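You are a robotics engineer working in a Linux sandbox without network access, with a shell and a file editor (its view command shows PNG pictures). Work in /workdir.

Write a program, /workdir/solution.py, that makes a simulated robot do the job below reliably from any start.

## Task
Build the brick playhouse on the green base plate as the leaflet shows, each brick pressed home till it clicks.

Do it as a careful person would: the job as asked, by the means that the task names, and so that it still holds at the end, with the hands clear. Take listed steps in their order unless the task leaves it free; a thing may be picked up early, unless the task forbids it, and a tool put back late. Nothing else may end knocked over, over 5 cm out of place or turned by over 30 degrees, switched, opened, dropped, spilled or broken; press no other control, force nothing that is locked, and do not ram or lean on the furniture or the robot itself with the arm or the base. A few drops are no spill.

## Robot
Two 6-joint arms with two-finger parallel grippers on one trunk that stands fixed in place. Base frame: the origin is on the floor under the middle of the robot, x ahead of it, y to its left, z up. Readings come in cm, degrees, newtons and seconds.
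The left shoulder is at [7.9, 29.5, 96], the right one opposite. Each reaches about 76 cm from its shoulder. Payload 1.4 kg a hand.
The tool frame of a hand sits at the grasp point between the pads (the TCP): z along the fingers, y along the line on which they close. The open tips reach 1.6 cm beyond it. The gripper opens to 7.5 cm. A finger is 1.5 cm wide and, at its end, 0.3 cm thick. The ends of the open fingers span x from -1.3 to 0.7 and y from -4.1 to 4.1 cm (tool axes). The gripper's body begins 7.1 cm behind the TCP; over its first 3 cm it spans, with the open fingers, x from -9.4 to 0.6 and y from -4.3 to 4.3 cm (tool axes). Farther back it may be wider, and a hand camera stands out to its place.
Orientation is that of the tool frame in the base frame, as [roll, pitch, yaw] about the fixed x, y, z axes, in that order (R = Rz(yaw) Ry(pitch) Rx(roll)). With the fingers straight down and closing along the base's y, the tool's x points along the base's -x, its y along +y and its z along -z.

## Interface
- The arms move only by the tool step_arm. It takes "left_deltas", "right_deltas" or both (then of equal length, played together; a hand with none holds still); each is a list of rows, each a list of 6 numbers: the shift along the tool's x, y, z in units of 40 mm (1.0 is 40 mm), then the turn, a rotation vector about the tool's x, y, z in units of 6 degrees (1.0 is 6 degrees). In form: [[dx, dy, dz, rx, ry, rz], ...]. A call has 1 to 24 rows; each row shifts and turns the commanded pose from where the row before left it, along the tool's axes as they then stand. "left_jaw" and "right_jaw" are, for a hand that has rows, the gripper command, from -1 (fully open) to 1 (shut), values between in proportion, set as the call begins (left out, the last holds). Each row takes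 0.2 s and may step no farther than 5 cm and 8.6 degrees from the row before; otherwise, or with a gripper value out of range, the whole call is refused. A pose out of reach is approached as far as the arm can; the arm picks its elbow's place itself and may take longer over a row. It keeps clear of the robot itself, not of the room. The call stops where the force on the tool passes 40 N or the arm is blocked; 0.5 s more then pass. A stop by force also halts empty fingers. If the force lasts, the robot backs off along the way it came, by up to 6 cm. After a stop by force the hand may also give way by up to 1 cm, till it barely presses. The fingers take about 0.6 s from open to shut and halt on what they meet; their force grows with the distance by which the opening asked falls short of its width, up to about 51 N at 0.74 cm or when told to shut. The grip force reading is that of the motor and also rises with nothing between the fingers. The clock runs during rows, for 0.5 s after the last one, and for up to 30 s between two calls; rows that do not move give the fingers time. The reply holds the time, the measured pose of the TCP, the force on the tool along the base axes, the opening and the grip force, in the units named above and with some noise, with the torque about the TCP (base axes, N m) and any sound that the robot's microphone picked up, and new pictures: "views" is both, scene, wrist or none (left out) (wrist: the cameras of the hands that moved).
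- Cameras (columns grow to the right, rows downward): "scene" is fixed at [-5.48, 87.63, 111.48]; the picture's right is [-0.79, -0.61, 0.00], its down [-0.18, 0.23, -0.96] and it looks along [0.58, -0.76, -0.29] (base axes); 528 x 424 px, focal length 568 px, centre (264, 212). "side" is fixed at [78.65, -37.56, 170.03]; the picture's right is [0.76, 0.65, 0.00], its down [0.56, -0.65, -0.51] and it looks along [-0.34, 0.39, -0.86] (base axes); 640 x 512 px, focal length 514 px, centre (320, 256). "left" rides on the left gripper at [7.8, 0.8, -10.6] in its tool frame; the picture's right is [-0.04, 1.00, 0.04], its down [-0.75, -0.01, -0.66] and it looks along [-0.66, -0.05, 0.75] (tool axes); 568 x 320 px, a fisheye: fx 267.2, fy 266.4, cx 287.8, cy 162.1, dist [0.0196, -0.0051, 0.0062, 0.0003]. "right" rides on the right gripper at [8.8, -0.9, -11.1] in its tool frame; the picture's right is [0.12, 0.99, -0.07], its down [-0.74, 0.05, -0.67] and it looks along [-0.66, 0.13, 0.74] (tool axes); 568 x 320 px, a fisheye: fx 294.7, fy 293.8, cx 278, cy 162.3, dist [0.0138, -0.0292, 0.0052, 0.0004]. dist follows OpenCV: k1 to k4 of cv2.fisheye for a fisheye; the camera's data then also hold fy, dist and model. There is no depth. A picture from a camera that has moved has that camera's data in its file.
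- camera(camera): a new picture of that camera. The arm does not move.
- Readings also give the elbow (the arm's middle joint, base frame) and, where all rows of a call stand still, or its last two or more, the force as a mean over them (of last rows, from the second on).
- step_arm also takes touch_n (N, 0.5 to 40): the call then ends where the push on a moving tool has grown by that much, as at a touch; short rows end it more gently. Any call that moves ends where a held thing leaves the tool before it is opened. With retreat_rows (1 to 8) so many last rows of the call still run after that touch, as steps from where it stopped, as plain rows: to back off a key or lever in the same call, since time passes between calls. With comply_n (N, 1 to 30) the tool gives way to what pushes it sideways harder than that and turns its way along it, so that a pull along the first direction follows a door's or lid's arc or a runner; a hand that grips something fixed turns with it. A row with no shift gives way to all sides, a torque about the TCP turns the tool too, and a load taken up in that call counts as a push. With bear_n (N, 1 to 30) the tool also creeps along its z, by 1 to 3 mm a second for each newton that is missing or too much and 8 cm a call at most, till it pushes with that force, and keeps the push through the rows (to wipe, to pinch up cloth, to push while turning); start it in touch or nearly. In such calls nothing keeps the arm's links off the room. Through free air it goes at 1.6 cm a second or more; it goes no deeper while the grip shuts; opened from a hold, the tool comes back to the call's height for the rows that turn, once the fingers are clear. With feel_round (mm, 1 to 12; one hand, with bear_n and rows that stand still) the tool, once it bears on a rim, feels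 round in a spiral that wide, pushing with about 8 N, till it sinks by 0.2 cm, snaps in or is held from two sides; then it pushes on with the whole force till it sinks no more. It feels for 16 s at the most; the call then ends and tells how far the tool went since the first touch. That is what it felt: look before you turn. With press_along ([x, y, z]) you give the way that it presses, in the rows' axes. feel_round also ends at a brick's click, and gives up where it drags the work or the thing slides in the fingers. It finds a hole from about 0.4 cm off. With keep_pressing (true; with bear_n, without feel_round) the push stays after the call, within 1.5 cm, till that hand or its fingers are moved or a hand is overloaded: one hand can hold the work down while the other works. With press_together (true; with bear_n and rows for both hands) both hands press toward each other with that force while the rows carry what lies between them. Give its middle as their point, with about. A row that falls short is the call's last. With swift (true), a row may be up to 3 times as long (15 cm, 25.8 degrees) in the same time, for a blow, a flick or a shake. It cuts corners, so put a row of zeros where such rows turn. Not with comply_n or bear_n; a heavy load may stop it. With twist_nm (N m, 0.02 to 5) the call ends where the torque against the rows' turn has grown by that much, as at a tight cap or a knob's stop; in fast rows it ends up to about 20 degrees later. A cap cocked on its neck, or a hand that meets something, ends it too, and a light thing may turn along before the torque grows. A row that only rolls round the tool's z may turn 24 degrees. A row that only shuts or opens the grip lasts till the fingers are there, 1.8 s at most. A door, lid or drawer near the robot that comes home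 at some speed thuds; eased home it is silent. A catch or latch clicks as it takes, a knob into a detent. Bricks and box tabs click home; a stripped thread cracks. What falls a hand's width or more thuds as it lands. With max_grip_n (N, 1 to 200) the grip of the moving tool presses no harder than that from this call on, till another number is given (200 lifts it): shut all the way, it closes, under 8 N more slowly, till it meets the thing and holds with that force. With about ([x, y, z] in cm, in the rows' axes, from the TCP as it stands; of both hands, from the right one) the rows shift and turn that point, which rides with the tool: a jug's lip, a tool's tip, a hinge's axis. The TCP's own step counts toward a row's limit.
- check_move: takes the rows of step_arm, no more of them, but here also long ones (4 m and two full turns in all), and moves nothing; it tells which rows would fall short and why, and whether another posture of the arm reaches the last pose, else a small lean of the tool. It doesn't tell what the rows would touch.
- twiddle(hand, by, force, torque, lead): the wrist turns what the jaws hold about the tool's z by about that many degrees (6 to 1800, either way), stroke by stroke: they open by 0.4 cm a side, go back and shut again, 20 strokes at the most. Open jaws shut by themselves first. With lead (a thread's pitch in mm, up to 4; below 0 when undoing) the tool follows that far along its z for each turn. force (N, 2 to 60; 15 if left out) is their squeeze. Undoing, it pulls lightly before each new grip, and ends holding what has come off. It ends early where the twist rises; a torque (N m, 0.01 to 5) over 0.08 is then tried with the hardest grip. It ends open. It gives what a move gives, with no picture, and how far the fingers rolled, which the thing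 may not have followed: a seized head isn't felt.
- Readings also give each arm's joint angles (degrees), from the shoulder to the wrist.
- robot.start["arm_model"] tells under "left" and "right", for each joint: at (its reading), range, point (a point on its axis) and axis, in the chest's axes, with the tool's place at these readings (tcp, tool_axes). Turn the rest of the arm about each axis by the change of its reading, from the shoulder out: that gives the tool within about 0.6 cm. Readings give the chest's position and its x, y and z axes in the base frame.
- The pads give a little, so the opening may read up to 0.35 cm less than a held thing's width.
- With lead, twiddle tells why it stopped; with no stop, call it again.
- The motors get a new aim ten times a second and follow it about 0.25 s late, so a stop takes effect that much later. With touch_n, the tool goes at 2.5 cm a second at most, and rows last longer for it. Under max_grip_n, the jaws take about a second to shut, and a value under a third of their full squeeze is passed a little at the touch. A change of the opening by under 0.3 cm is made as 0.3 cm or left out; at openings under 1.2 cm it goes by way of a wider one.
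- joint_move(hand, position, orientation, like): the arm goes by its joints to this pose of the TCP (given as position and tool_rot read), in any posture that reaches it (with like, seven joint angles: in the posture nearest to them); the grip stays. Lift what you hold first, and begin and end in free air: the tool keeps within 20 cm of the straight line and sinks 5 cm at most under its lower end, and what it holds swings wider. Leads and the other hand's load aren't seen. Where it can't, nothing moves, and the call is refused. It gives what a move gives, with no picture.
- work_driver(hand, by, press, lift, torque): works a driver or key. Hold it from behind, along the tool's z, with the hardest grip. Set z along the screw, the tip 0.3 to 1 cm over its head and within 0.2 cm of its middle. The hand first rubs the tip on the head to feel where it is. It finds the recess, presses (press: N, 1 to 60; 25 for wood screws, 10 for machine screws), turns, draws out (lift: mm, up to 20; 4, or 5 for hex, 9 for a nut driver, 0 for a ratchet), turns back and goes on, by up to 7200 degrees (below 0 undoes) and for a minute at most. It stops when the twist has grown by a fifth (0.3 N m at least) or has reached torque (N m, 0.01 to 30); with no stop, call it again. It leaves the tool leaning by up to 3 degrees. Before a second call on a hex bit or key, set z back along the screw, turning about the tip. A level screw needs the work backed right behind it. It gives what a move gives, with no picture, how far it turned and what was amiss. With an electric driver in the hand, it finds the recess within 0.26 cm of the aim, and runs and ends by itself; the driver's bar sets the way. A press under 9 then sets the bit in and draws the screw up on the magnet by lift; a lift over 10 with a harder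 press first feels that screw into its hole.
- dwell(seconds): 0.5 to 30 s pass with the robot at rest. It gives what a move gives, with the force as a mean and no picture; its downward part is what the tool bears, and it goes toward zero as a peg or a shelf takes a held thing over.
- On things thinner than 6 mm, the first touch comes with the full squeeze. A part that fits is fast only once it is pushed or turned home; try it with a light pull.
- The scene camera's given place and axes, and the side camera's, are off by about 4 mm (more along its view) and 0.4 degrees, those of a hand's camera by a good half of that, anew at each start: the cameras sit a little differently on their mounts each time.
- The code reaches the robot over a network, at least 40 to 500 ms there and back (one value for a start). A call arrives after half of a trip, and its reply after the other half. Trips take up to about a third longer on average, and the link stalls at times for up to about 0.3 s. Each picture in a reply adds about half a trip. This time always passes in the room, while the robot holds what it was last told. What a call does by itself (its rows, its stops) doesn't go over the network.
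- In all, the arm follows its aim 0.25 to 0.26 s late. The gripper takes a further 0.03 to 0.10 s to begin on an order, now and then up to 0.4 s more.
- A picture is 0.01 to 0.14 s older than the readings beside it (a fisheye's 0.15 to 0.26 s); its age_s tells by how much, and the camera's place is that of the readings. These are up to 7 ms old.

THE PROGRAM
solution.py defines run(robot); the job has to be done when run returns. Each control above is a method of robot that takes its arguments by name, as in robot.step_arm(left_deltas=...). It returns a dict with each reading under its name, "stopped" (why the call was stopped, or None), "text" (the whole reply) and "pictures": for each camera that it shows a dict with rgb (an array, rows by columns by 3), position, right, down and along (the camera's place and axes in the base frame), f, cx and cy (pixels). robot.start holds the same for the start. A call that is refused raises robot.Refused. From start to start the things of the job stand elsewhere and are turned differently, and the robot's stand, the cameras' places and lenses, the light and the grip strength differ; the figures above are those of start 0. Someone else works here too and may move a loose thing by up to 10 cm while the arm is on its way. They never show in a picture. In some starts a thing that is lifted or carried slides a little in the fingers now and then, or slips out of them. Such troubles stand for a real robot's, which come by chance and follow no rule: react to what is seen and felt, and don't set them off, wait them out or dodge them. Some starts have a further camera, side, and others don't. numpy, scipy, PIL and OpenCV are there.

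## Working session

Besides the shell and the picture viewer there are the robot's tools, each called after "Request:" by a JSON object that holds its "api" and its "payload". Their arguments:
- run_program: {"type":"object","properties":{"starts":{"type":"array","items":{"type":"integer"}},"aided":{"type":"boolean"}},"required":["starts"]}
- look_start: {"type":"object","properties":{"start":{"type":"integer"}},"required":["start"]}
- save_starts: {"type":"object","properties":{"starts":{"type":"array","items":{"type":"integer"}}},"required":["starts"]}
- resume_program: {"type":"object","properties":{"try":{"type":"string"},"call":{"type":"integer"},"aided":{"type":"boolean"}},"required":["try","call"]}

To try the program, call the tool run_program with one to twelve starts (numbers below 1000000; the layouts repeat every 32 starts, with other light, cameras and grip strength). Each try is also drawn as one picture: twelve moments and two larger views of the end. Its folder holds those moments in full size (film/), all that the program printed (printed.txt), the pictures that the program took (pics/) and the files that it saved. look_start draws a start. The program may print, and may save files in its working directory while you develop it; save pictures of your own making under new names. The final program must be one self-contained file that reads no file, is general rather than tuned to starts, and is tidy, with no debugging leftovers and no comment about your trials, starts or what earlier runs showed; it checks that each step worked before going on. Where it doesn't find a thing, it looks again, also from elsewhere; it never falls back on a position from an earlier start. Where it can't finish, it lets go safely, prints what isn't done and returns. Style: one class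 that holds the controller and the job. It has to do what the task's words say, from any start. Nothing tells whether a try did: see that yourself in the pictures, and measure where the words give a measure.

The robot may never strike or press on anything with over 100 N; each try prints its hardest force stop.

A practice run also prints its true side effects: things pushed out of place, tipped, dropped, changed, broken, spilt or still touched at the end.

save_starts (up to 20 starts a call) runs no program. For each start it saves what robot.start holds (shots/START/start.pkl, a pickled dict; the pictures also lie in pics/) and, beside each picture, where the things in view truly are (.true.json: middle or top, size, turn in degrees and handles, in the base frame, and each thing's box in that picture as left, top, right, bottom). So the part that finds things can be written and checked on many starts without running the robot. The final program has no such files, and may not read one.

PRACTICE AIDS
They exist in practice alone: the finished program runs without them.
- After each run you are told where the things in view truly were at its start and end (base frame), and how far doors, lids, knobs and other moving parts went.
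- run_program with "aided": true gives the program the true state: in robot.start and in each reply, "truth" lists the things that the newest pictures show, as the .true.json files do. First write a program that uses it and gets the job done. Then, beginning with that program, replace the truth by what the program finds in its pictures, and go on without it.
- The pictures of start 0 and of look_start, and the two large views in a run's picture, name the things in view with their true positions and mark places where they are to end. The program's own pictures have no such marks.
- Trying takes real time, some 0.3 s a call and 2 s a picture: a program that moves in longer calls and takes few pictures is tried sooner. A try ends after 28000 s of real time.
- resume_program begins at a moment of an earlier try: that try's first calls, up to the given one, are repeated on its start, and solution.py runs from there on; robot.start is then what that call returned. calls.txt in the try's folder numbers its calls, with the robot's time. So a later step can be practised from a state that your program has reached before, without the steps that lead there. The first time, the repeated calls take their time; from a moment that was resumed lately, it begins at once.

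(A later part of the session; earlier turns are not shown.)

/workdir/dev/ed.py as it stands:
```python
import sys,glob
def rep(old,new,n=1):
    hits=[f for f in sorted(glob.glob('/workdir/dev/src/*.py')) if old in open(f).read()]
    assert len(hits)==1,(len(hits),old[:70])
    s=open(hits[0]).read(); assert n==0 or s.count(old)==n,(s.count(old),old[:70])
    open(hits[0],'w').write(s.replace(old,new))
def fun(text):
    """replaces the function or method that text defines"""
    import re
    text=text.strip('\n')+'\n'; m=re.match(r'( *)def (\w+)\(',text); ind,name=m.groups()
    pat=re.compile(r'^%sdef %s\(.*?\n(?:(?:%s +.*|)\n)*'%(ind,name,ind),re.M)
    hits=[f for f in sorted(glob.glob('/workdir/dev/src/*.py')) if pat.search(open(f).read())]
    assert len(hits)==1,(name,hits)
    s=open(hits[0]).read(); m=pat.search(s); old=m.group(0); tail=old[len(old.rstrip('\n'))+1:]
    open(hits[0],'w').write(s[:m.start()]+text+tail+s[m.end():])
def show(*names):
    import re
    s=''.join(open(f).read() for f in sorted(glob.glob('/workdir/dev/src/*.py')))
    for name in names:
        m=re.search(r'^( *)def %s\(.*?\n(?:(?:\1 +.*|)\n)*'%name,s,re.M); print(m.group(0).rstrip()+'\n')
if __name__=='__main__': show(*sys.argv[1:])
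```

```bash
cd /workdir/dev && python ed.py best_stop outlook put_by move_aside touching resting; grep -n "downs\|\.tip\b\|tips" src/*.py | grep -v "o_build\|best_grip" | cut -c1-170; sed -n 1,25p src/a_geom.py; sed -n '/^def stops_of/,/^def /p' src/g_grips.py
```

```text
    def best_stop(self, place, plate):
        """The best place to put the held part down on its way to a seat, and what it costs from here on.

        An outlook leaves out what stands round a stop; where that spoils its best ones, a new one is made without them.
        """
        held = self.held
        for _ in range(5):
            outlook, cramped, best = self.outlook(place, plate), [], None
            tips, tipping = set_down(held.kind, outlook.rests, self.held_grip() @ up(-0.4))
            stops = outlook.spots @ outlook.rests
            poses = stops @ tips[:, 0] @ self.held_grip()
            costs = self.costs(held.hand, poses) + tipping[:, 0]
            hoped, ground = costs + outlook.from_stop, Record(pose=up(-0.4) @ self.mat.pose, half=self.mat.half)
            for index in zip(*np.unravel_index(np.argsort(hoped, axis=None)[:30], hoped.shape)):
                if best and hoped[index] > best.cost - 0.3:
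                    break
                stop = Record(kind=held.kind, pose=stops[index], level=True, score=0.8, detail=9, tip=tips[index[1], 0])
                room = elbow_room(ground, self.house() + self.loose, poses[index][None], np.array([held.width + 1]))
                stop.cost = costs[index] + tightness(room[0]) + REGRIP
                if stop.cost < NEVER:
                    stop.cost += min(self.best_grip(stop, outlook.onward).cost, DEAD_END)
                cramped += [outlook.spots[index[0], 0]] * int(stop.cost > hoped[index] + REGRIP)
                best = stop if not best or stop.cost < best.cost else best
            self.cramped += cramped
            if not cramped or best.cost < hoped.min() + REGRIP / 2:
                break
        return best

    def outlook(self, place, plate, part=None):
        """What is still to be paid on the way to a seat: from each grip, and from each place to put the part by."""
        kind, grips = place.kind, GRIPS[place.kind.name]
        upright = lean((part or self.carried()[0]).pose) < 45
        downs = [-Z] if upright else [-Z] + [side * down for down in (X, Y) for side in (1, -1)
                                             if kind.shape != 'slope' or side * down[0] >= 0]
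        rests = np.array([resting(kind, down) for down in downs])
        tips, tipping = set_down(kind, rests, grips.poses)
        rest, grip = np.nonzero(tipping < NEVER)
        spots = self.free_spots(np.vstack(apply(rests, kind.body.corners)), part)[:, None]
        putting, taking, direct = {}, {}, {}
        for hand in SIDE:
            costs = np.full((len(spots), *tipping.shape), NEVER)
            costs[:, rest, grip] = self.costs(hand, spots @ (rests[rest] @ tips[rest, grip] @ grips.poses[grip]))
            putting[hand] = costs + tipping
            taking[hand] = costs + NEVER * tipping + grips.costs + flat_view(rests[:, None] @ grips.poses)
            direct[hand] = self.seat_costs(hand, place, plate, grips.poses, grips.widths)[0]
        onward = direct
        for _ in range(5):
            from_stop = REGRIP + np.min([taking[hand] + onward[hand] for hand in SIDE], axis=(0, 3), initial=DEAD_END)
            by_stop = {hand: (putting[hand] + from_stop[..., None]).min(axis=(0, 1)) for hand in SIDE}
            onward = {hand: np.minimum(direct[hand], by_stop[hand]) for hand in SIDE}
        return Record(onward=onward, by_stop=by_stop, spots=spots, rests=rests, from_stop=from_stop)

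    def put_by(self, site):
        place = next(place for place in HOUSE[::-1] if place.kind is self.held.kind)
        self.put_down(self.best_stop(place, site))

    def move_aside(self, part, site):
        """Puts a loose brick on a free place from which it can later be brought to the plate at its site."""
        place = next(place for place in HOUSE[::-1] if place.kind is part.kind)
        self.grasp(part, self.outlook(place, site, part).by_stop)
        self.lift()
        self.put_by(site)

def touching(one, other):
    """Whether the parts in two seats touch."""
    apart = (one.pose - other.pose)[:3, 3] + (one.kind.size - other.kind.size) * Z / 2
    return (np.abs(apart) < (one.kind.size + other.kind.size) / 2 + 0.1).all()

def resting(kind, down):
    """The pose of a part that lies on z = 0, its middle over the origin, on the side that faces down."""
    axis = np.cross(down, -Z)
    pose = turn(unit(axis) if axis.any() else X, np.degrees(np.arccos(-down[2]))) @ shift(-kind.body.middle)
    return up(-apply(pose, kind.hull.corners)[:, 2].min()) @ pose

src/b_parts.py:67:    """Points all over the hand, closest together at the fingertips."""
src/b_parts.py:91:    downs = [-Z, Z] + ([] if height == FLAT else [Y] if symmetry == 4 else [Y, X])
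src/b_parts.py:99:        studs, symmetry, downs = studs[studs[:, 0] > 0], 1, [-Z, Y, -Y, X, unit(Z - X)]
src/b_parts.py:103:    return Record(name=name, colour=colour, shape=shape, size=size, symmetry=symmetry, downs=downs,
src/e_bricks.py:169:    for downs in (slice(0, 1), slice(1, None)):
src/e_bricks.py:173:            for surface, down in itertools.product(surfaces, kind.downs[downs]):
src/g_grips.py:64:    """Which grips hold a part near its middle, from above, with the fingertips short of its underside."""
src/m_plan.py:50:        downs = [-Z] if upright else [-Z] + [side * down for down in (X, Y) for side in (1, -1)
src/m_plan.py:52:        rests = np.array([resting(kind, down) for down in downs])
src/m_plan.py:53:        tips, tipping = set_down(kind, rests, grips.poses)
src/m_plan.py:59:            costs[:, rest, grip] = self.costs(hand, spots @ (rests[rest] @ tips[rest, grip] @ grips.poses[grip]))
src/m_plan.py:77:        tips = apply(part.pose @ grips.poses, TIP * Z[None])[:, 0]
src/m_plan.py:82:            poses = shift(tips) @ turn(Z, skew) @ shift(-tips) @ pitched
src/n_hands.py:105:        Fingertips that open against studs would take those along, so then they rise gripping neither way.
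src/n_hands.py:118:        raise LookupError('the fingertips are caught between the studs')
src/n_hands.py:141:            tips, tipping = set_down(held.kind, outlook.rests, self.held_grip() @ up(-0.4))
src/n_hands.py:143:            poses = stops @ tips[:, 0] @ self.held_grip()
src/n_hands.py:149:                stop = Record(kind=held.kind, pose=stops[index], level=True, score=0.8, detail=9, tip=tips[index[1], 0])
src/n_hands.py:163:        held, pose = self.held, stop.pose @ stop.tip
src/p_site.py:8:        tips = np.array([shift(HOUSE[n].pose[:3, 3] + rise * Z)
src/p_site.py:12:            seats = 2 * self.costs(hand, sites[:, None, None] @ tips[:, None] @ grips).min(axis=2)
"""Builds the brick playhouse of the leaflet on the green base plate.

Lengths are in cm, angles in degrees, forces in newtons; poses are 4 x 4 matrices.
"""
import functools
import itertools
import re
from types import SimpleNamespace as Record

import cv2
import numpy as np
from scipy import ndimage
from scipy.optimize import least_squares
from scipy.spatial import ConvexHull
from scipy.spatial.transform import Rotation

X, Y, Z = np.eye(3)


# ---------------------------------------------------------------- poses

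def shift(x, y=None, z=None):
    """The pose(s) that only shift, by a vector or by three numbers."""
    offset = np.asarray(x if y is None else (x, y, z), float)
    pose = np.tile(np.eye(4), offset.shape[:-1] + (1, 1))
```

```bash
cd /workdir; ls dev dev/src; wc -l dev/src/*.py
```

```text
dev:
__pycache__
cal.pkl
cal1.py
chk
cl
dbg.py
e1.py
e2.py
ed.py
fing.py
frozen
go.sh
kin.py
lab.py
lab2.py
lab3.py
lint.py
mk.sh
pv
resume.txt
sheet.py
sight.pkl
sol.py
sol_042.py
src
state214.pkl
t1.py
tbeam.py
tbias.py
tbody.py
tcm.py
terr.py
theld.py
thop.py
tloop.py
toff.py
tplan.py
tpop.py
tpop2.py
tsite.py
tsurvey.py
twood.py
twood2.py
twood3.py
vis0.py
wrap.py

dev/src:
__pycache__
a_geom.py
b_parts.py
c_vision.py
d_find.py
e_bricks.py
f_plan.py
g_grips.py
k_moves.py
l_look.py
m_plan.py
n_hands.py
o_build.py
p_site.py
q_job.py
   198 dev/src/a_geom.py
   155 dev/src/b_parts.py
   209 dev/src/c_vision.py
   126 dev/src/d_find.py
   266 dev/src/e_bricks.py
    76 dev/src/f_plan.py
   145 dev/src/g_grips.py
   130 dev/src/k_moves.py
   173 dev/src/l_look.py
    93 dev/src/m_plan.py
   189 dev/src/n_hands.py
   222 dev/src/o_build.py
    98 dev/src/p_site.py
   135 dev/src/q_job.py
  2215 total
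```

```bash
cd /workdir/dev; cat src/k_moves.py; cat src/q_job.py
```

```text
# ---------------------------------------------------------------- the controller and the job

PARKED = {hand: shift(24, 50 * side, 101) @ turn(Z, 45 * side) @ FINGERS_DOWN for hand, side in SIDE.items()}
STILL = [0.0] * 6


class Builder:
    """Finds the bricks with the hands' cameras and presses them onto the plate in the leaflet's order.

    A step that went wrong raises RuntimeError and is tried another way; LookupError gives the job up.
    """

    def __init__(self, robot):
        self.robot, self.reply, self.sounds, self.old_sounds = robot, robot.start, [], 0
        self.aim = {hand: self.reading(hand) for hand in SIDE}
        self.mount = {hand: inv(self.reading(hand)) @ self.camera_reading(hand) for hand in SIDE}
        self.errors = {hand: np.zeros(len(ERROR_SPREAD)) for hand in SIDE}
        self.sightings, self.palette, self.parked = [], {}, set()
        self.plate = self.mat = self.held = None
        self.built, self.unpressed, self.loose, self.vanished, self.doubts = [], [], [], [], []
        self.area = self.searched = None
        self.yaws = itertools.cycle((0, 50, -50, 20, 85, -85, -20))
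        self.longer, self.keep_free, self.touches = {}, [], 0
        self.site, self.plate_lost, self.working = None, False, None
        self.attempt, self.failed, self.cramped, self.landing = None, [], [], None

    # ------------------------------------------------------------ readings

    def reading(self, hand):
        pose = shift(self.reply[hand + '_position'])
        pose[:3, :3] = Rotation.from_euler('xyz', self.reply[hand + '_tool_rot'], degrees=True).as_matrix()
        return pose

    def camera_reading(self, hand):
        lens = self.reply['pictures'][hand]
        pose = shift(lens['position'])
        pose[:3, :3] = Rotation.from_matrix(np.transpose([lens['right'], lens['down'], lens['along']])).as_matrix()
        return pose

    def tool(self, hand):
        return true_pose(hand, self.reading(hand), self.errors[hand])

    def gap(self, hand):
        return self.reply[hand + '_finger_gap']

    def open_gap(self, hand):
        return None if self.held and self.held.hand == hand else FULL_GAP

    def house(self):
        return [] if self.plate is None else standing(self.plate, self.built + self.unpressed)

    def carried(self):
        held = self.held
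        return [Record(kind=held.kind, pose=self.tool(held.hand) @ held.pose)] if held else []

    # ------------------------------------------------------------ moving

    def play(self, hand, aims, stride=4.0, gap=None, pause=0, **options):
        """Leads the commanded pose through the aims. Tells whether the arm went all the way."""
        aims = [self.aim[hand], *(short_of_stretch(hand, aim) for aim in aims)]
        rows = rows_through(aims, stride) + [STILL] * pause
        if gap is not None:
            options[hand + '_jaw'] = float(np.clip(1 - 2 * gap / FULL_GAP, -1, 1))
        self.parked.discard(hand)
        for first in range(0, len(rows), 24):
            self.reply = self.robot.step_arm(**{hand + '_deltas': rows[first:first + 24]}, **options)
            self.sounds += re.findall('click|pop', str(self.reply.get('heard')))
            if self.reply['stopped'] or 'out of reach' in self.reply['text']:
                self.aim[hand] = self.reading(hand)
                return False
        self.aim[hand] = aims[-1]
        return True

    def follow(self, hand, poses, **options):
        """Moves the tool through true poses; it may end a little short of the last."""
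        aims = reading_for(hand, np.array(poses), self.errors[hand])
        if not self.play(hand, ahead_of_trunk(aims, options.get('gap') or self.gap(hand)), **options):
            if self.reply['stopped'] or norm((self.tool(hand) - poses[-1])[:3, 3]) > 1.5:
                raise RuntimeError(f'the {hand} arm was stopped: {self.reply["stopped"] or "out of reach"}')

    def settle(self, hand, goal, aside=0.06, upward=0.15):
        """Corrects the aim, against the joints' friction and sag, till the tool is at the goal."""
        wanted = reading_for(hand, goal, self.errors[hand])
        for _ in range(7):
            miss = (wanted - self.reading(hand))[:3] @ (0, 0, TIP, 1)
            if norm(miss[:2]) < aside and abs(miss[2]) < upward:
                break
            joints = joints_for(hand, np.array([self.aim[hand], wanted, self.reading(hand)]))
            aim = tool_pose(hand, joints[0] + 0.85 * (joints[1] - joints[2]))
            if norm((aim - wanted)[:3, 3]) > 2 or not self.play(hand, [aim], stride=0.3):
                break

    def push(self, hand, poses, point, forces, **options):
        """Has the tool, held at about each true pose, push with each force in turn at a point of its own."""
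        readings = reading_for(hand, poses, self.errors[hand]).reshape(-1, 4, 4)
        return self.play(hand, [pushing_aim(hand, reading, point, force)
                                for reading in readings for force in np.atleast_2d(forces)], **options)

    def clearance(self, points):
        return np.minimum(room_clearance(self.mat, points), part_clearance(self.house() + self.loose, points))

    def travel(self, hand, goal, gap=None):
        """Goes to a pose by the shortest way that keeps the hand and its load well clear of things."""
        if goal is not PARKED[hand]:
            self.park(OTHER[hand])
            self.working = hand
        points = hand_points(round(max(gap or 0, self.gap(hand))), 2)
        if self.held and self.held.hand == hand:
            points = np.vstack([points, apply(self.held.pose, self.held.kind.edges[::3, 0])])
        best = None
        for path in routes(hand, self.reading(hand), reading_for(hand, goal, self.errors[hand])):
            room = np.full(len(path), 3.0)
            if self.mat:
                room = self.clearance(apply(true_pose(hand, path, self.errors[hand]), points)).min(axis=1)
            cost = (norm(np.diff(path[:, :3, 3], axis=0)).sum() + 10 * (np.maximum(2.5 - room, 0) ** 2).sum()
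                    + 1000 * max(min(room[0], room[-1], 1.2) - room.min(), 0))
            if best is None or cost < best.cost:
                best = Record(cost=cost, path=path, room=room)
            if room.min() > 2.5:
                break
        if best.room.min() < min(best.room[0], best.room[-1], 0.5) - 0.3:
            raise RuntimeError(f'there is no clear way for the {hand} arm')
        self.follow(hand, true_pose(hand, best.path[1:], self.errors[hand]), gap=gap)

    def park(self, hand):
        if hand not in self.parked:
            self.travel(hand, PARKED[hand])
            self.parked.add(hand)

    # ------------------------------------------------------------ the job

    def fetch(self, place):
        """Picks up the brick that is best for a seat, or else deals with something that is in the way."""
        parts = self.find(place.kind)
        on_plate = [part for part in parts if lies_over(part, self.plate)]
        parts = on_plate or parts
        outlooks = [self.outlook(place, self.plate, part) for part in parts]
        costs = [self.best_grip(part, outlook.onward).cost for part, outlook in zip(parts, outlooks)]
        part, outlook = parts[np.argmin(costs)], outlooks[np.argmin(costs)]
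        if min(costs) < DEAD_END:
            self.grasp(part, outlook.onward)
            if on_plate and self.landing and self.sticks():
                self.leave_on_studs()
                self.unpressed, self.landing.presses, self.landing.pulled = [place], 2, True
            else:
                self.lift()
        elif not self.look_closer(part):
            seat_is_free = outlook.from_stop.min() < DEAD_END
            self.make_way(part, middle_of(part) if seat_is_free else (self.plate @ place.pose)[:3, 3])

    def make_way(self, part, point):
        """Moves the nearest thing that may keep a hand with a part from a point, or finds that it is not there."""
        for other in sorted(self.loose, key=lambda other: part_clearance([other], point, 20)):
            if other is part or norm(middle_of(other) - point) > 14:
                continue
            if other.score < 0.65:
                if not self.look_closer(other):
                    self.loose = [kept for kept in self.loose if kept is not other]
                return
            if self.best_grip(other).cost < DEAD_END:
                self.keep_free = [Record(kind=PLATE, pose=shift(*point[:2], self.plate[2, 3]))]
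                self.move_aside(other, self.plate)
                return
        self.doubts = []
        raise RuntimeError(f'there is no way to bring the {part.kind.name} to its seat')

    def set_on(self, place):
        """Sets the held brick on its seat and lets go, or else puts it down for a better grip."""
        held, self.keep_free = self.held, []
        cost, way_round = self.seat_costs(held.hand, place, self.plate, self.held_grip(), held.width)
        if not held.square or cost[0] > REGRIP + 1:
            stop = self.best_stop(place, self.plate)
            if not held.square or cost[0] > min(stop.cost + 1, DEAD_END):
                self.put_down(stop)
                return
        over_seat, landed = self.approach(place, way_round[0]), True
        try:
            landed = self.land(*over_seat)
        except RuntimeError as trouble:
            print(f'step {place.step}: {trouble}; letting go, as the studs may hold the brick')
        if not landed and not self.sticks():
            raise RuntimeError(f'the {place.kind.name} does not go onto its studs')
        self.leave_on_studs()
        self.unpressed = [place]

    def next_brick(self, place):
        """Takes the next step in filling a seat. Tells whether its brick is home."""
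        if self.unpressed:
            return self.press_home(place)
        if not self.held:
            self.fetch(place)
        elif self.held.kind is place.kind:
            self.set_on(place)
        else:
            self.put_by(self.plate)
        return False

    def persist(self, name, step, *arguments):
        """Repeats a step till it tells that it is done, and puts things right where it goes wrong."""
        self.failed, self.cramped, troubled = [], [], False
        for _ in range(40):
            try:
                if troubled:
                    self.recover()
                troubled = False
                if step(*arguments):
                    return
            except (RuntimeError, ValueError, self.robot.Refused) as trouble:
                print(f'{name}: {trouble}; trying again')
                troubled = True
        raise LookupError(f'{name} could not be done')

    def recover(self):
        """Notes where a step went wrong, draws the hand back, and makes sure of what it holds and of the plate."""
        hand, attempt, self.attempt, self.site = self.working, self.attempt, None, None
        self.failed += [attempt] * bool(attempt)
        if self.held and self.gap(hand) < self.held.width - 0.9:
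            self.held = None
            self.miss(self.tool(hand)[:3, 3])
        if attempt and self.clearance(apply(self.tool(hand), hand_points(round(self.gap(hand)), 2))).min() < 1:
            self.rise(hand, 3)
        if self.plate_lost:
            self.find_plate()

    def withdraw(self):
        """Takes the next step in getting both hands empty and clear of the work. Tells whether they are."""
        if self.held:
            self.put_by(self.plate)
        for hand in sorted(SIDE, key=lambda hand: hand != self.working):
            self.park(hand)
        return True

    def add_brick(self, place):
        """Fills a seat. If that makes another brick pop loose, those round it are pressed till it has clicked again."""
        self.old_sounds = len(self.sounds)
        self.persist(f'step {place.step}', self.next_brick, place)
        beside = [other for other in self.built[::-1] if touching(other, place) or other.pose[2, 3] == place.pose[2, 3]]
        self.built.append(self.unpressed.pop())
        if self.clicks_due() > 0:
            suspects = sorted(beside + [place], key=lambda other: not touching(other, place))
            self.persist(f'step {place.step}', self.press_again, suspects)
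        if self.clicks_due() > 0:
            print(f'step {place.step}: more pops than clicks were heard, so the bricks there were pressed again')

    def build(self):
        try:
            self.persist('making room', self.withdraw)
            self.persist('looking round', self.survey)
            self.persist('step 1', self.set_plate)
            for place in HOUSE:
                self.add_brick(place)
            print('The playhouse is built.')
        except LookupError as trouble:
            left = ', '.join(f'{place.kind.name} (step {place.step})' for place in HOUSE[len(self.built):])
            print(f'Giving up, as {trouble}. Not pressed home: {left}.')
        try:
            self.persist('getting the hands clear', self.withdraw)
        except LookupError as trouble:
            print(f'Stopping here, as {trouble}.')


def run(robot):
    Builder(robot).build()
```

```bash
cd /workdir/dev; cat src/o_build.py
```

```text
    # ------------------------------------------------------------ pressing a brick home

    def sight_seat(self, seat, loaded=True):
        """From one picture of both the held part and the house: the tool's goal, and how far the part is from it."""
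        view = self.picture(self.held.hand, loaded)
        self.check_grip(view)
        tool = self.tool(view.hand)
        goal = self.sight_house(view) @ seat.pose @ inv(self.held.pose) @ inv(view.tool) @ tool
        miss, ray = ((tool - goal) @ self.held.pose)[:3, 3], (view.pose - view.tool @ self.held.pose)[:3, 3]
        # A picture tells least along its rays; the height of what the part rests on makes up for that.
        level = seat.wall - 0.06 if 0 < seat.wall < miss[2] + 0.18 else LEAD_IN
        slides = np.clip(miss[2] - np.linspace(level, min(miss[2], level), 6), -0.7, 0.25)
        asides = (miss - np.outer(slides, ray / ray[2])) * (1, 1, 0)
        twist = step_of(tool @ inv(goal))[3:]
        return Record(goal=goal, miss=miss, aside=asides[0], least=norm(asides).min(), twist=twist)

    def sight_house(self, view):
        """The plate's pose in a picture that has to show it."""
        if not view.plate_studs:
            self.plate_lost = True
            raise RuntimeError('the base plate is not where it was')
        return view.pose @ view.plate

    def approach(self, place, way_round):
        """Brings the held brick over its seat, a little away from the bricks beside that."""
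        hand, seat = self.held.hand, Record(pose=place.pose @ way_round)
        if place.kind is SLOPE:
            seat.pose = seat.pose @ turn(Y, -0.4)       # the low end first, as no fingertip can press there
        beside = [other for other in self.built if other.pose[2, 3] == place.pose[2, 3] and touching(other, place)]
        seat.away = sum(np.sign((place.pose - other.pose)[0, 3]) for other in beside) * self.plate[:3, 0]
        seat.wall = max([other.kind.size[2] for other in beside], default=0)
        self.attempt = Record(hand=hand, pose=self.plate @ seat.pose @ inv(self.held.pose))
        self.travel(hand, shift(0.3 * seat.away + (seat.wall + 2.2) * Z) @ self.attempt.pose)
        for _ in range(3):
            seen = self.sight_seat(seat, loaded=False)
            if norm(seen.miss[:2]) > 2.5 or norm(seen.twist) > 15:
                raise RuntimeError(f'the {place.kind.name} is not over its seat')
            if slack(hand, reading_for(hand, seen.goal, self.errors[hand])) < -5:
                raise RuntimeError(f'the seat is out of reach with this grip on the {place.kind.name}')
            self.settle(hand, shift(0.3 * seat.away + (seat.wall + 1) * Z) @ seen.goal, 0.12, 0.3)
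            if norm(seen.miss[:2] - 0.3 * seat.away[:2]) < 0.8 and norm(seen.twist) < 3:
                break
        return seat, seen

    def land(self, seat, seen):
        """Sets the held brick on its studs, by sight and in small hops. Tells whether it has come down on them.

        Each hop aims where the studs are most likely to catch it, given the places where they did not.
        """
        self.touches, self.landing = self.touches + 1, Record(sounds=len(self.sounds), presses=0, pulled=False)
        # A part that cannot be pressed in the hand first lands beside its studs, to show later that it has sunk.
        beside = 0.25 * self.plate[:3, 0] if self.held_low() and not seat.wall else -0.04 * seat.away * (seat.wall > 1)
        rest = self.leading(self.held.hand, shift(beside + 0.2 * Z) @ seen.goal)
        offsets = grid(*[np.linspace(-0.24, 0.24, 25)] * 2, [0])
        hope, scatter = np.exp(-norm(offsets) / 0.03), np.exp(-0.5 * (norm(offsets - offsets[:, None]) / 0.05) ** 2)
        heights, stuck, stops, lift = [], 0, 0, []
        for hop in range(30):
            way = [up(1.1) @ rest] * (hop > 0) + [up(0.4) @ rest, rest]
            if seat.wall and seen.miss[2] > max(seat.wall - 0.4, 0.46):
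                way[:-2] = [shift(0.3 * seat.away + z * Z) @ rest for z in (seat.wall + 0.9, max(seat.wall - 1, 0.3))]
            stops += not self.touch_down(lift + way)
            seen, last = self.sight_seat(seat), seen
            height, near = seen.miss[2], seen.least < 0.3 and seen.miss[2] < 0.6
            dragged = norm((seen.goal - last.goal)[:2, 3]) > 0.17
            stuck = stuck + 1 + dragged if hop and near and norm(seen.aside - last.aside) < 0.025 else 0
            top = np.median(heights or [height])
            caught = seen.least < 0.1 + 0.04 * stuck + 0.08 * (hop > 2 and height < top - 0.06)
            if self.held_low():
                caught = seen.least < 0.06 + 0.04 * stuck and (stuck > 1 or height < top - 0.045)
            if self.clicked() or near and caught and self.press_in_hand(seat, seen, stuck):
                return True
            if stops > 1 or hop > 6 and top > 0.62:
                break
            heights.append(height)
            hope *= 1 - 0.8 * np.exp(-0.5 * (norm(offsets - seen.aside) / 0.03) ** 2)
            error, pivot = seen.aside - offsets[(scatter @ hope).argmax()], (rest @ self.held.pose)[:3, 3]
            step = -(0.6 if hop else 0.85) * error - 0.03 * seat.away * (seat.wall > 1)
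            lift, rest = [up(1.1) @ rest], shift(pivot + step) @ turn(-0.6 * seen.twist) @ shift(-pivot) @ rest
        return stuck > 0

    def touch_down(self, way):
        """Leads the held part down through poses, then rubs it lightly on what it meets."""
        hand, point = self.held.hand, self.held.pose[:3, 3]
        readings = reading_for(hand, np.array(way), self.errors[hand])
        forces = np.vstack([-1.0 * Z, ring(0.8, -1.5, 6), -3.5 * Z])
        return self.play(hand, [*readings, *(pushing_aim(hand, readings[-1], point, force) for force in forces)],
                         stride=0.8, pause=1, views='wrist')

    def press_in_hand(self, seat, seen, stuck):
        """Presses down the held brick, which the studs seem to have caught. Tells whether it may be let go."""
        hand, point = self.held.hand, self.held.pose[:3, 3]
        if self.held_low():
            # Pressed home, it would leave the fingertips jammed between itself and the next studs.
            return self.push(hand, up(LEAD_IN) @ seen.goal, point, -5 * Z, stride=0.6)
        forces = np.outer([min(21 + 3 * stuck, 29)] * 6 + [3], -Z)
        self.push(hand, seen.goal, point, forces, stride=0.9, pause=1, views='wrist')
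        return self.clicked() or stuck > 1 or self.sight_seat(seat).miss[2] < seen.miss[2] - 0.1

    def held_low(self):
        return apply(self.held_grip()[0], FINGER_RIM)[:, 2].min() < STUD_HEIGHT + 0.1 or self.held.kind.size[2] == FLAT

    def leave_on_studs(self):
        """Lets go of a brick on the house, opening as wide as there is room for."""
        hand, width = self.held.hand, self.held.width
        self.play(hand, [up(0.1) @ self.reading(hand)], stride=1)
        gaps = [gap for gap in width + np.array([1.6, 1.1])
                if part_clearance(self.house(), apply(self.tool(hand), hand_points(round(gap, 1)))).min() > 0.2]
        self.let_go(hand, max(gaps, default=width + (0.2 if self.held_low() else 0.7)))

    def clicked(self):
        """Whether the last sound since the last brick came down on the house is a click."""
        return self.sounds[self.landing.sounds:][-1:] == ['click']

    def clicks_due(self):
        """How many clicks are still to be heard at this seat: its brick's own, and one more for each pop."""
        heard = self.sounds[self.old_sounds:]
        return 1 + heard.count('pop') - heard.count('click')

    def sticks(self):
        """Whether the house comes along as the held brick is lifted a little; if so, it is set down again."""
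        hand = self.held.hand
        before = self.picture(hand, loaded=True)
        self.rise(hand, 1.5)
        view = self.picture(hand, loaded=True)
        pose, studs = fit_house(view, [view.pose @ before.plate], self.built, self.carried(), [0.3])
        if not studs or norm((pose - view.pose @ before.plate)[:3, 3]) > 0.4:
            return False
        self.plate = before.pose @ before.plate
        self.push(hand, before.tool, self.held.pose[:3, 3], -5 * Z, stride=0.6)
        return True

    def best_press(self, point):
        """The best way to set the shut fingertips on a point of the house: hand, pose and the tip's point."""
        yaws, pitches = grid(range(0, 360, 90), range(-30, 31, 5)).T
        axes, options = self.plate @ turn(Z, yaws) @ FINGERS_DOWN @ turn(Y, pitches), []
        for hand in SIDE:
            tips = np.outer(np.clip(-axes[:, 2, 0] / 0.1, -1, 1), 0.55 * X) + (TIP + self.longer.get(hand, 0)) * Z
            poses = shift(point - apply(axes, tips[:, None])[:, 0]) @ axes
            near = (poses[:, :3, 1] @ self.tool(hand)[:3, 1] > 0.9) & (norm((poses - self.tool(hand))[:, :3, 3]) < 8)
            costs = self.costs(hand, up(1) @ poses) + self.costs(hand, up(3) @ poses) + np.abs(pitches) / 12
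            costs += yaws % 180 / 90 + 2 * ~near
            best = costs.argmin()
            options.append(Record(hand=hand, pose=poses[best], tip=tips[best], near=near[best], cost=costs[best]))
        return min(options, key=lambda option: option.cost)

    def over_top(self, place, x=0.0, y=0.0):
        """Brings a hand near a point on top of a brick of the house. Gives the way to press there, and a picture."""
        for _ in range(3):
            view = self.picture(self.working)
            point = view.pose @ view.plate @ place.pose @ shift(x, y, place.kind.hull.corners[:, 2].max())
            press = self.attempt = self.best_press(point[:3, 3])
            if press.near:
                return press, view
            self.travel(press.hand, up(3) @ press.pose, FULL_GAP)
        raise RuntimeError(f'no hand gets over the {place.kind.name}')

    def press_down(self, press, kind, harder):
        """Presses a brick with the shut fingertips, which leaves it free to sit level."""
        hand, studs = press.hand, min(kind.size[:2].prod() / PITCH ** 2, 10)
        force = min((11 + 1.9 * studs) * 1.3 ** harder, 39)
        self.follow(hand, [up(2) @ press.pose], gap=0, pause=1)
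        self.settle(hand, up(1.2) @ press.pose, 0.15, 0.5)
        self.touches += 1
        forces = np.outer((0, 2, force, force, force, 0), -Z)
        self.push(hand, self.leading(hand, press.pose), press.tip, forces, stride=1)
        self.follow(hand, [up(3) @ press.pose], stride=1.5)
        self.play(hand, [], gap=FULL_GAP, pause=3, views='wrist')

    def off_seat(self, view, place):
        """The last brick as a picture shows it, and how far its top is off: across the line of sight, and upward."""
        plate = view.pose @ view.plate
        others = standing(plate, self.built)[1:]
        evidence = evidence_for(view, self.palette[view.hand], place.kind, others)
        part = fitted(view, place.kind, plate @ place.pose, np.eye(4), (0.3, 0.3, 0.3, 3, 3, 3), evidence, others)
        if not part or part.score < 0.4:
            return None, np.inf, np.inf
        part.level, part.detail, part.score = True, 0, max(part.score, SURE + 0.03)
        miss = (part.pose - plate @ place.pose)[:3] @ (0, 0, place.kind.size[2], 1)
        return part, norm(np.cross(miss, unit((view.pose - part.pose)[:3, 3]))), miss[2]

    def press_home(self, place):
        """Takes the next step in pressing a brick that has been let go on its studs. Tells whether it is home.

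        Where clicks are still due, the one that was heard may have been another brick's, so the picture has to agree.
        """
        kind, landing = place.kind, self.landing
        self.picture(self.working)
        if self.clicked() and self.clicks_due() <= 0:
            return True
        heard = self.sounds[landing.sounds:]
        along = (0, 0, 0.25, -0.25, 0, 0)[landing.presses] * kind.size[0] * (kind is not SLOPE)
        press, view = self.over_top(place, along)
        part, off, height = self.off_seat(view, place)
        if height < 0.07 and off < 0.3 and landing.presses > (0 if self.clicked() else 1 if 'click' in heard else 4):
            return True
        if self.clicked() and landing.presses > 1 and not (part and height > 0.3 and off > 0.15):
            return True
        if landing.presses == 5 and landing.pulled and off < 0.55:
            return True
        astray = off > (0.55 if landing.presses < 2 or landing.pulled else 0.33) and not self.clicked()
        if landing.presses == 5 or astray:
            self.sight_house(view)
            self.unpressed, self.loose = [], self.loose + [part] * bool(part)
            self.miss(press.pose[:3, 3])
            raise RuntimeError(f'the {kind.name} has not clicked')
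        landing.presses += 1
        self.press_down(press, kind, max(landing.presses - 1 - heard.count('pop'), 0))
        return False

    def press_again(self, places):
        """Takes the next step in pressing bricks of which one has popped loose. Tells whether that is over."""
        if self.clicks_due() <= 0 or not places:
            return True
        place = places.pop(0)
        for top in self.built[::-1]:
            point, half = (inv(top.pose) @ place.pose)[:2, 3], top.kind.size[:2] / 2
            if (np.abs(point) < half + 0.1).all():
                break
        point = np.clip(point, PITCH / 2 - half, half - PITCH / 2) * (top.kind is not SLOPE)
        self.press_down(self.over_top(top, *point)[0], top.kind, 1 if top is place else 2)
        return False
```

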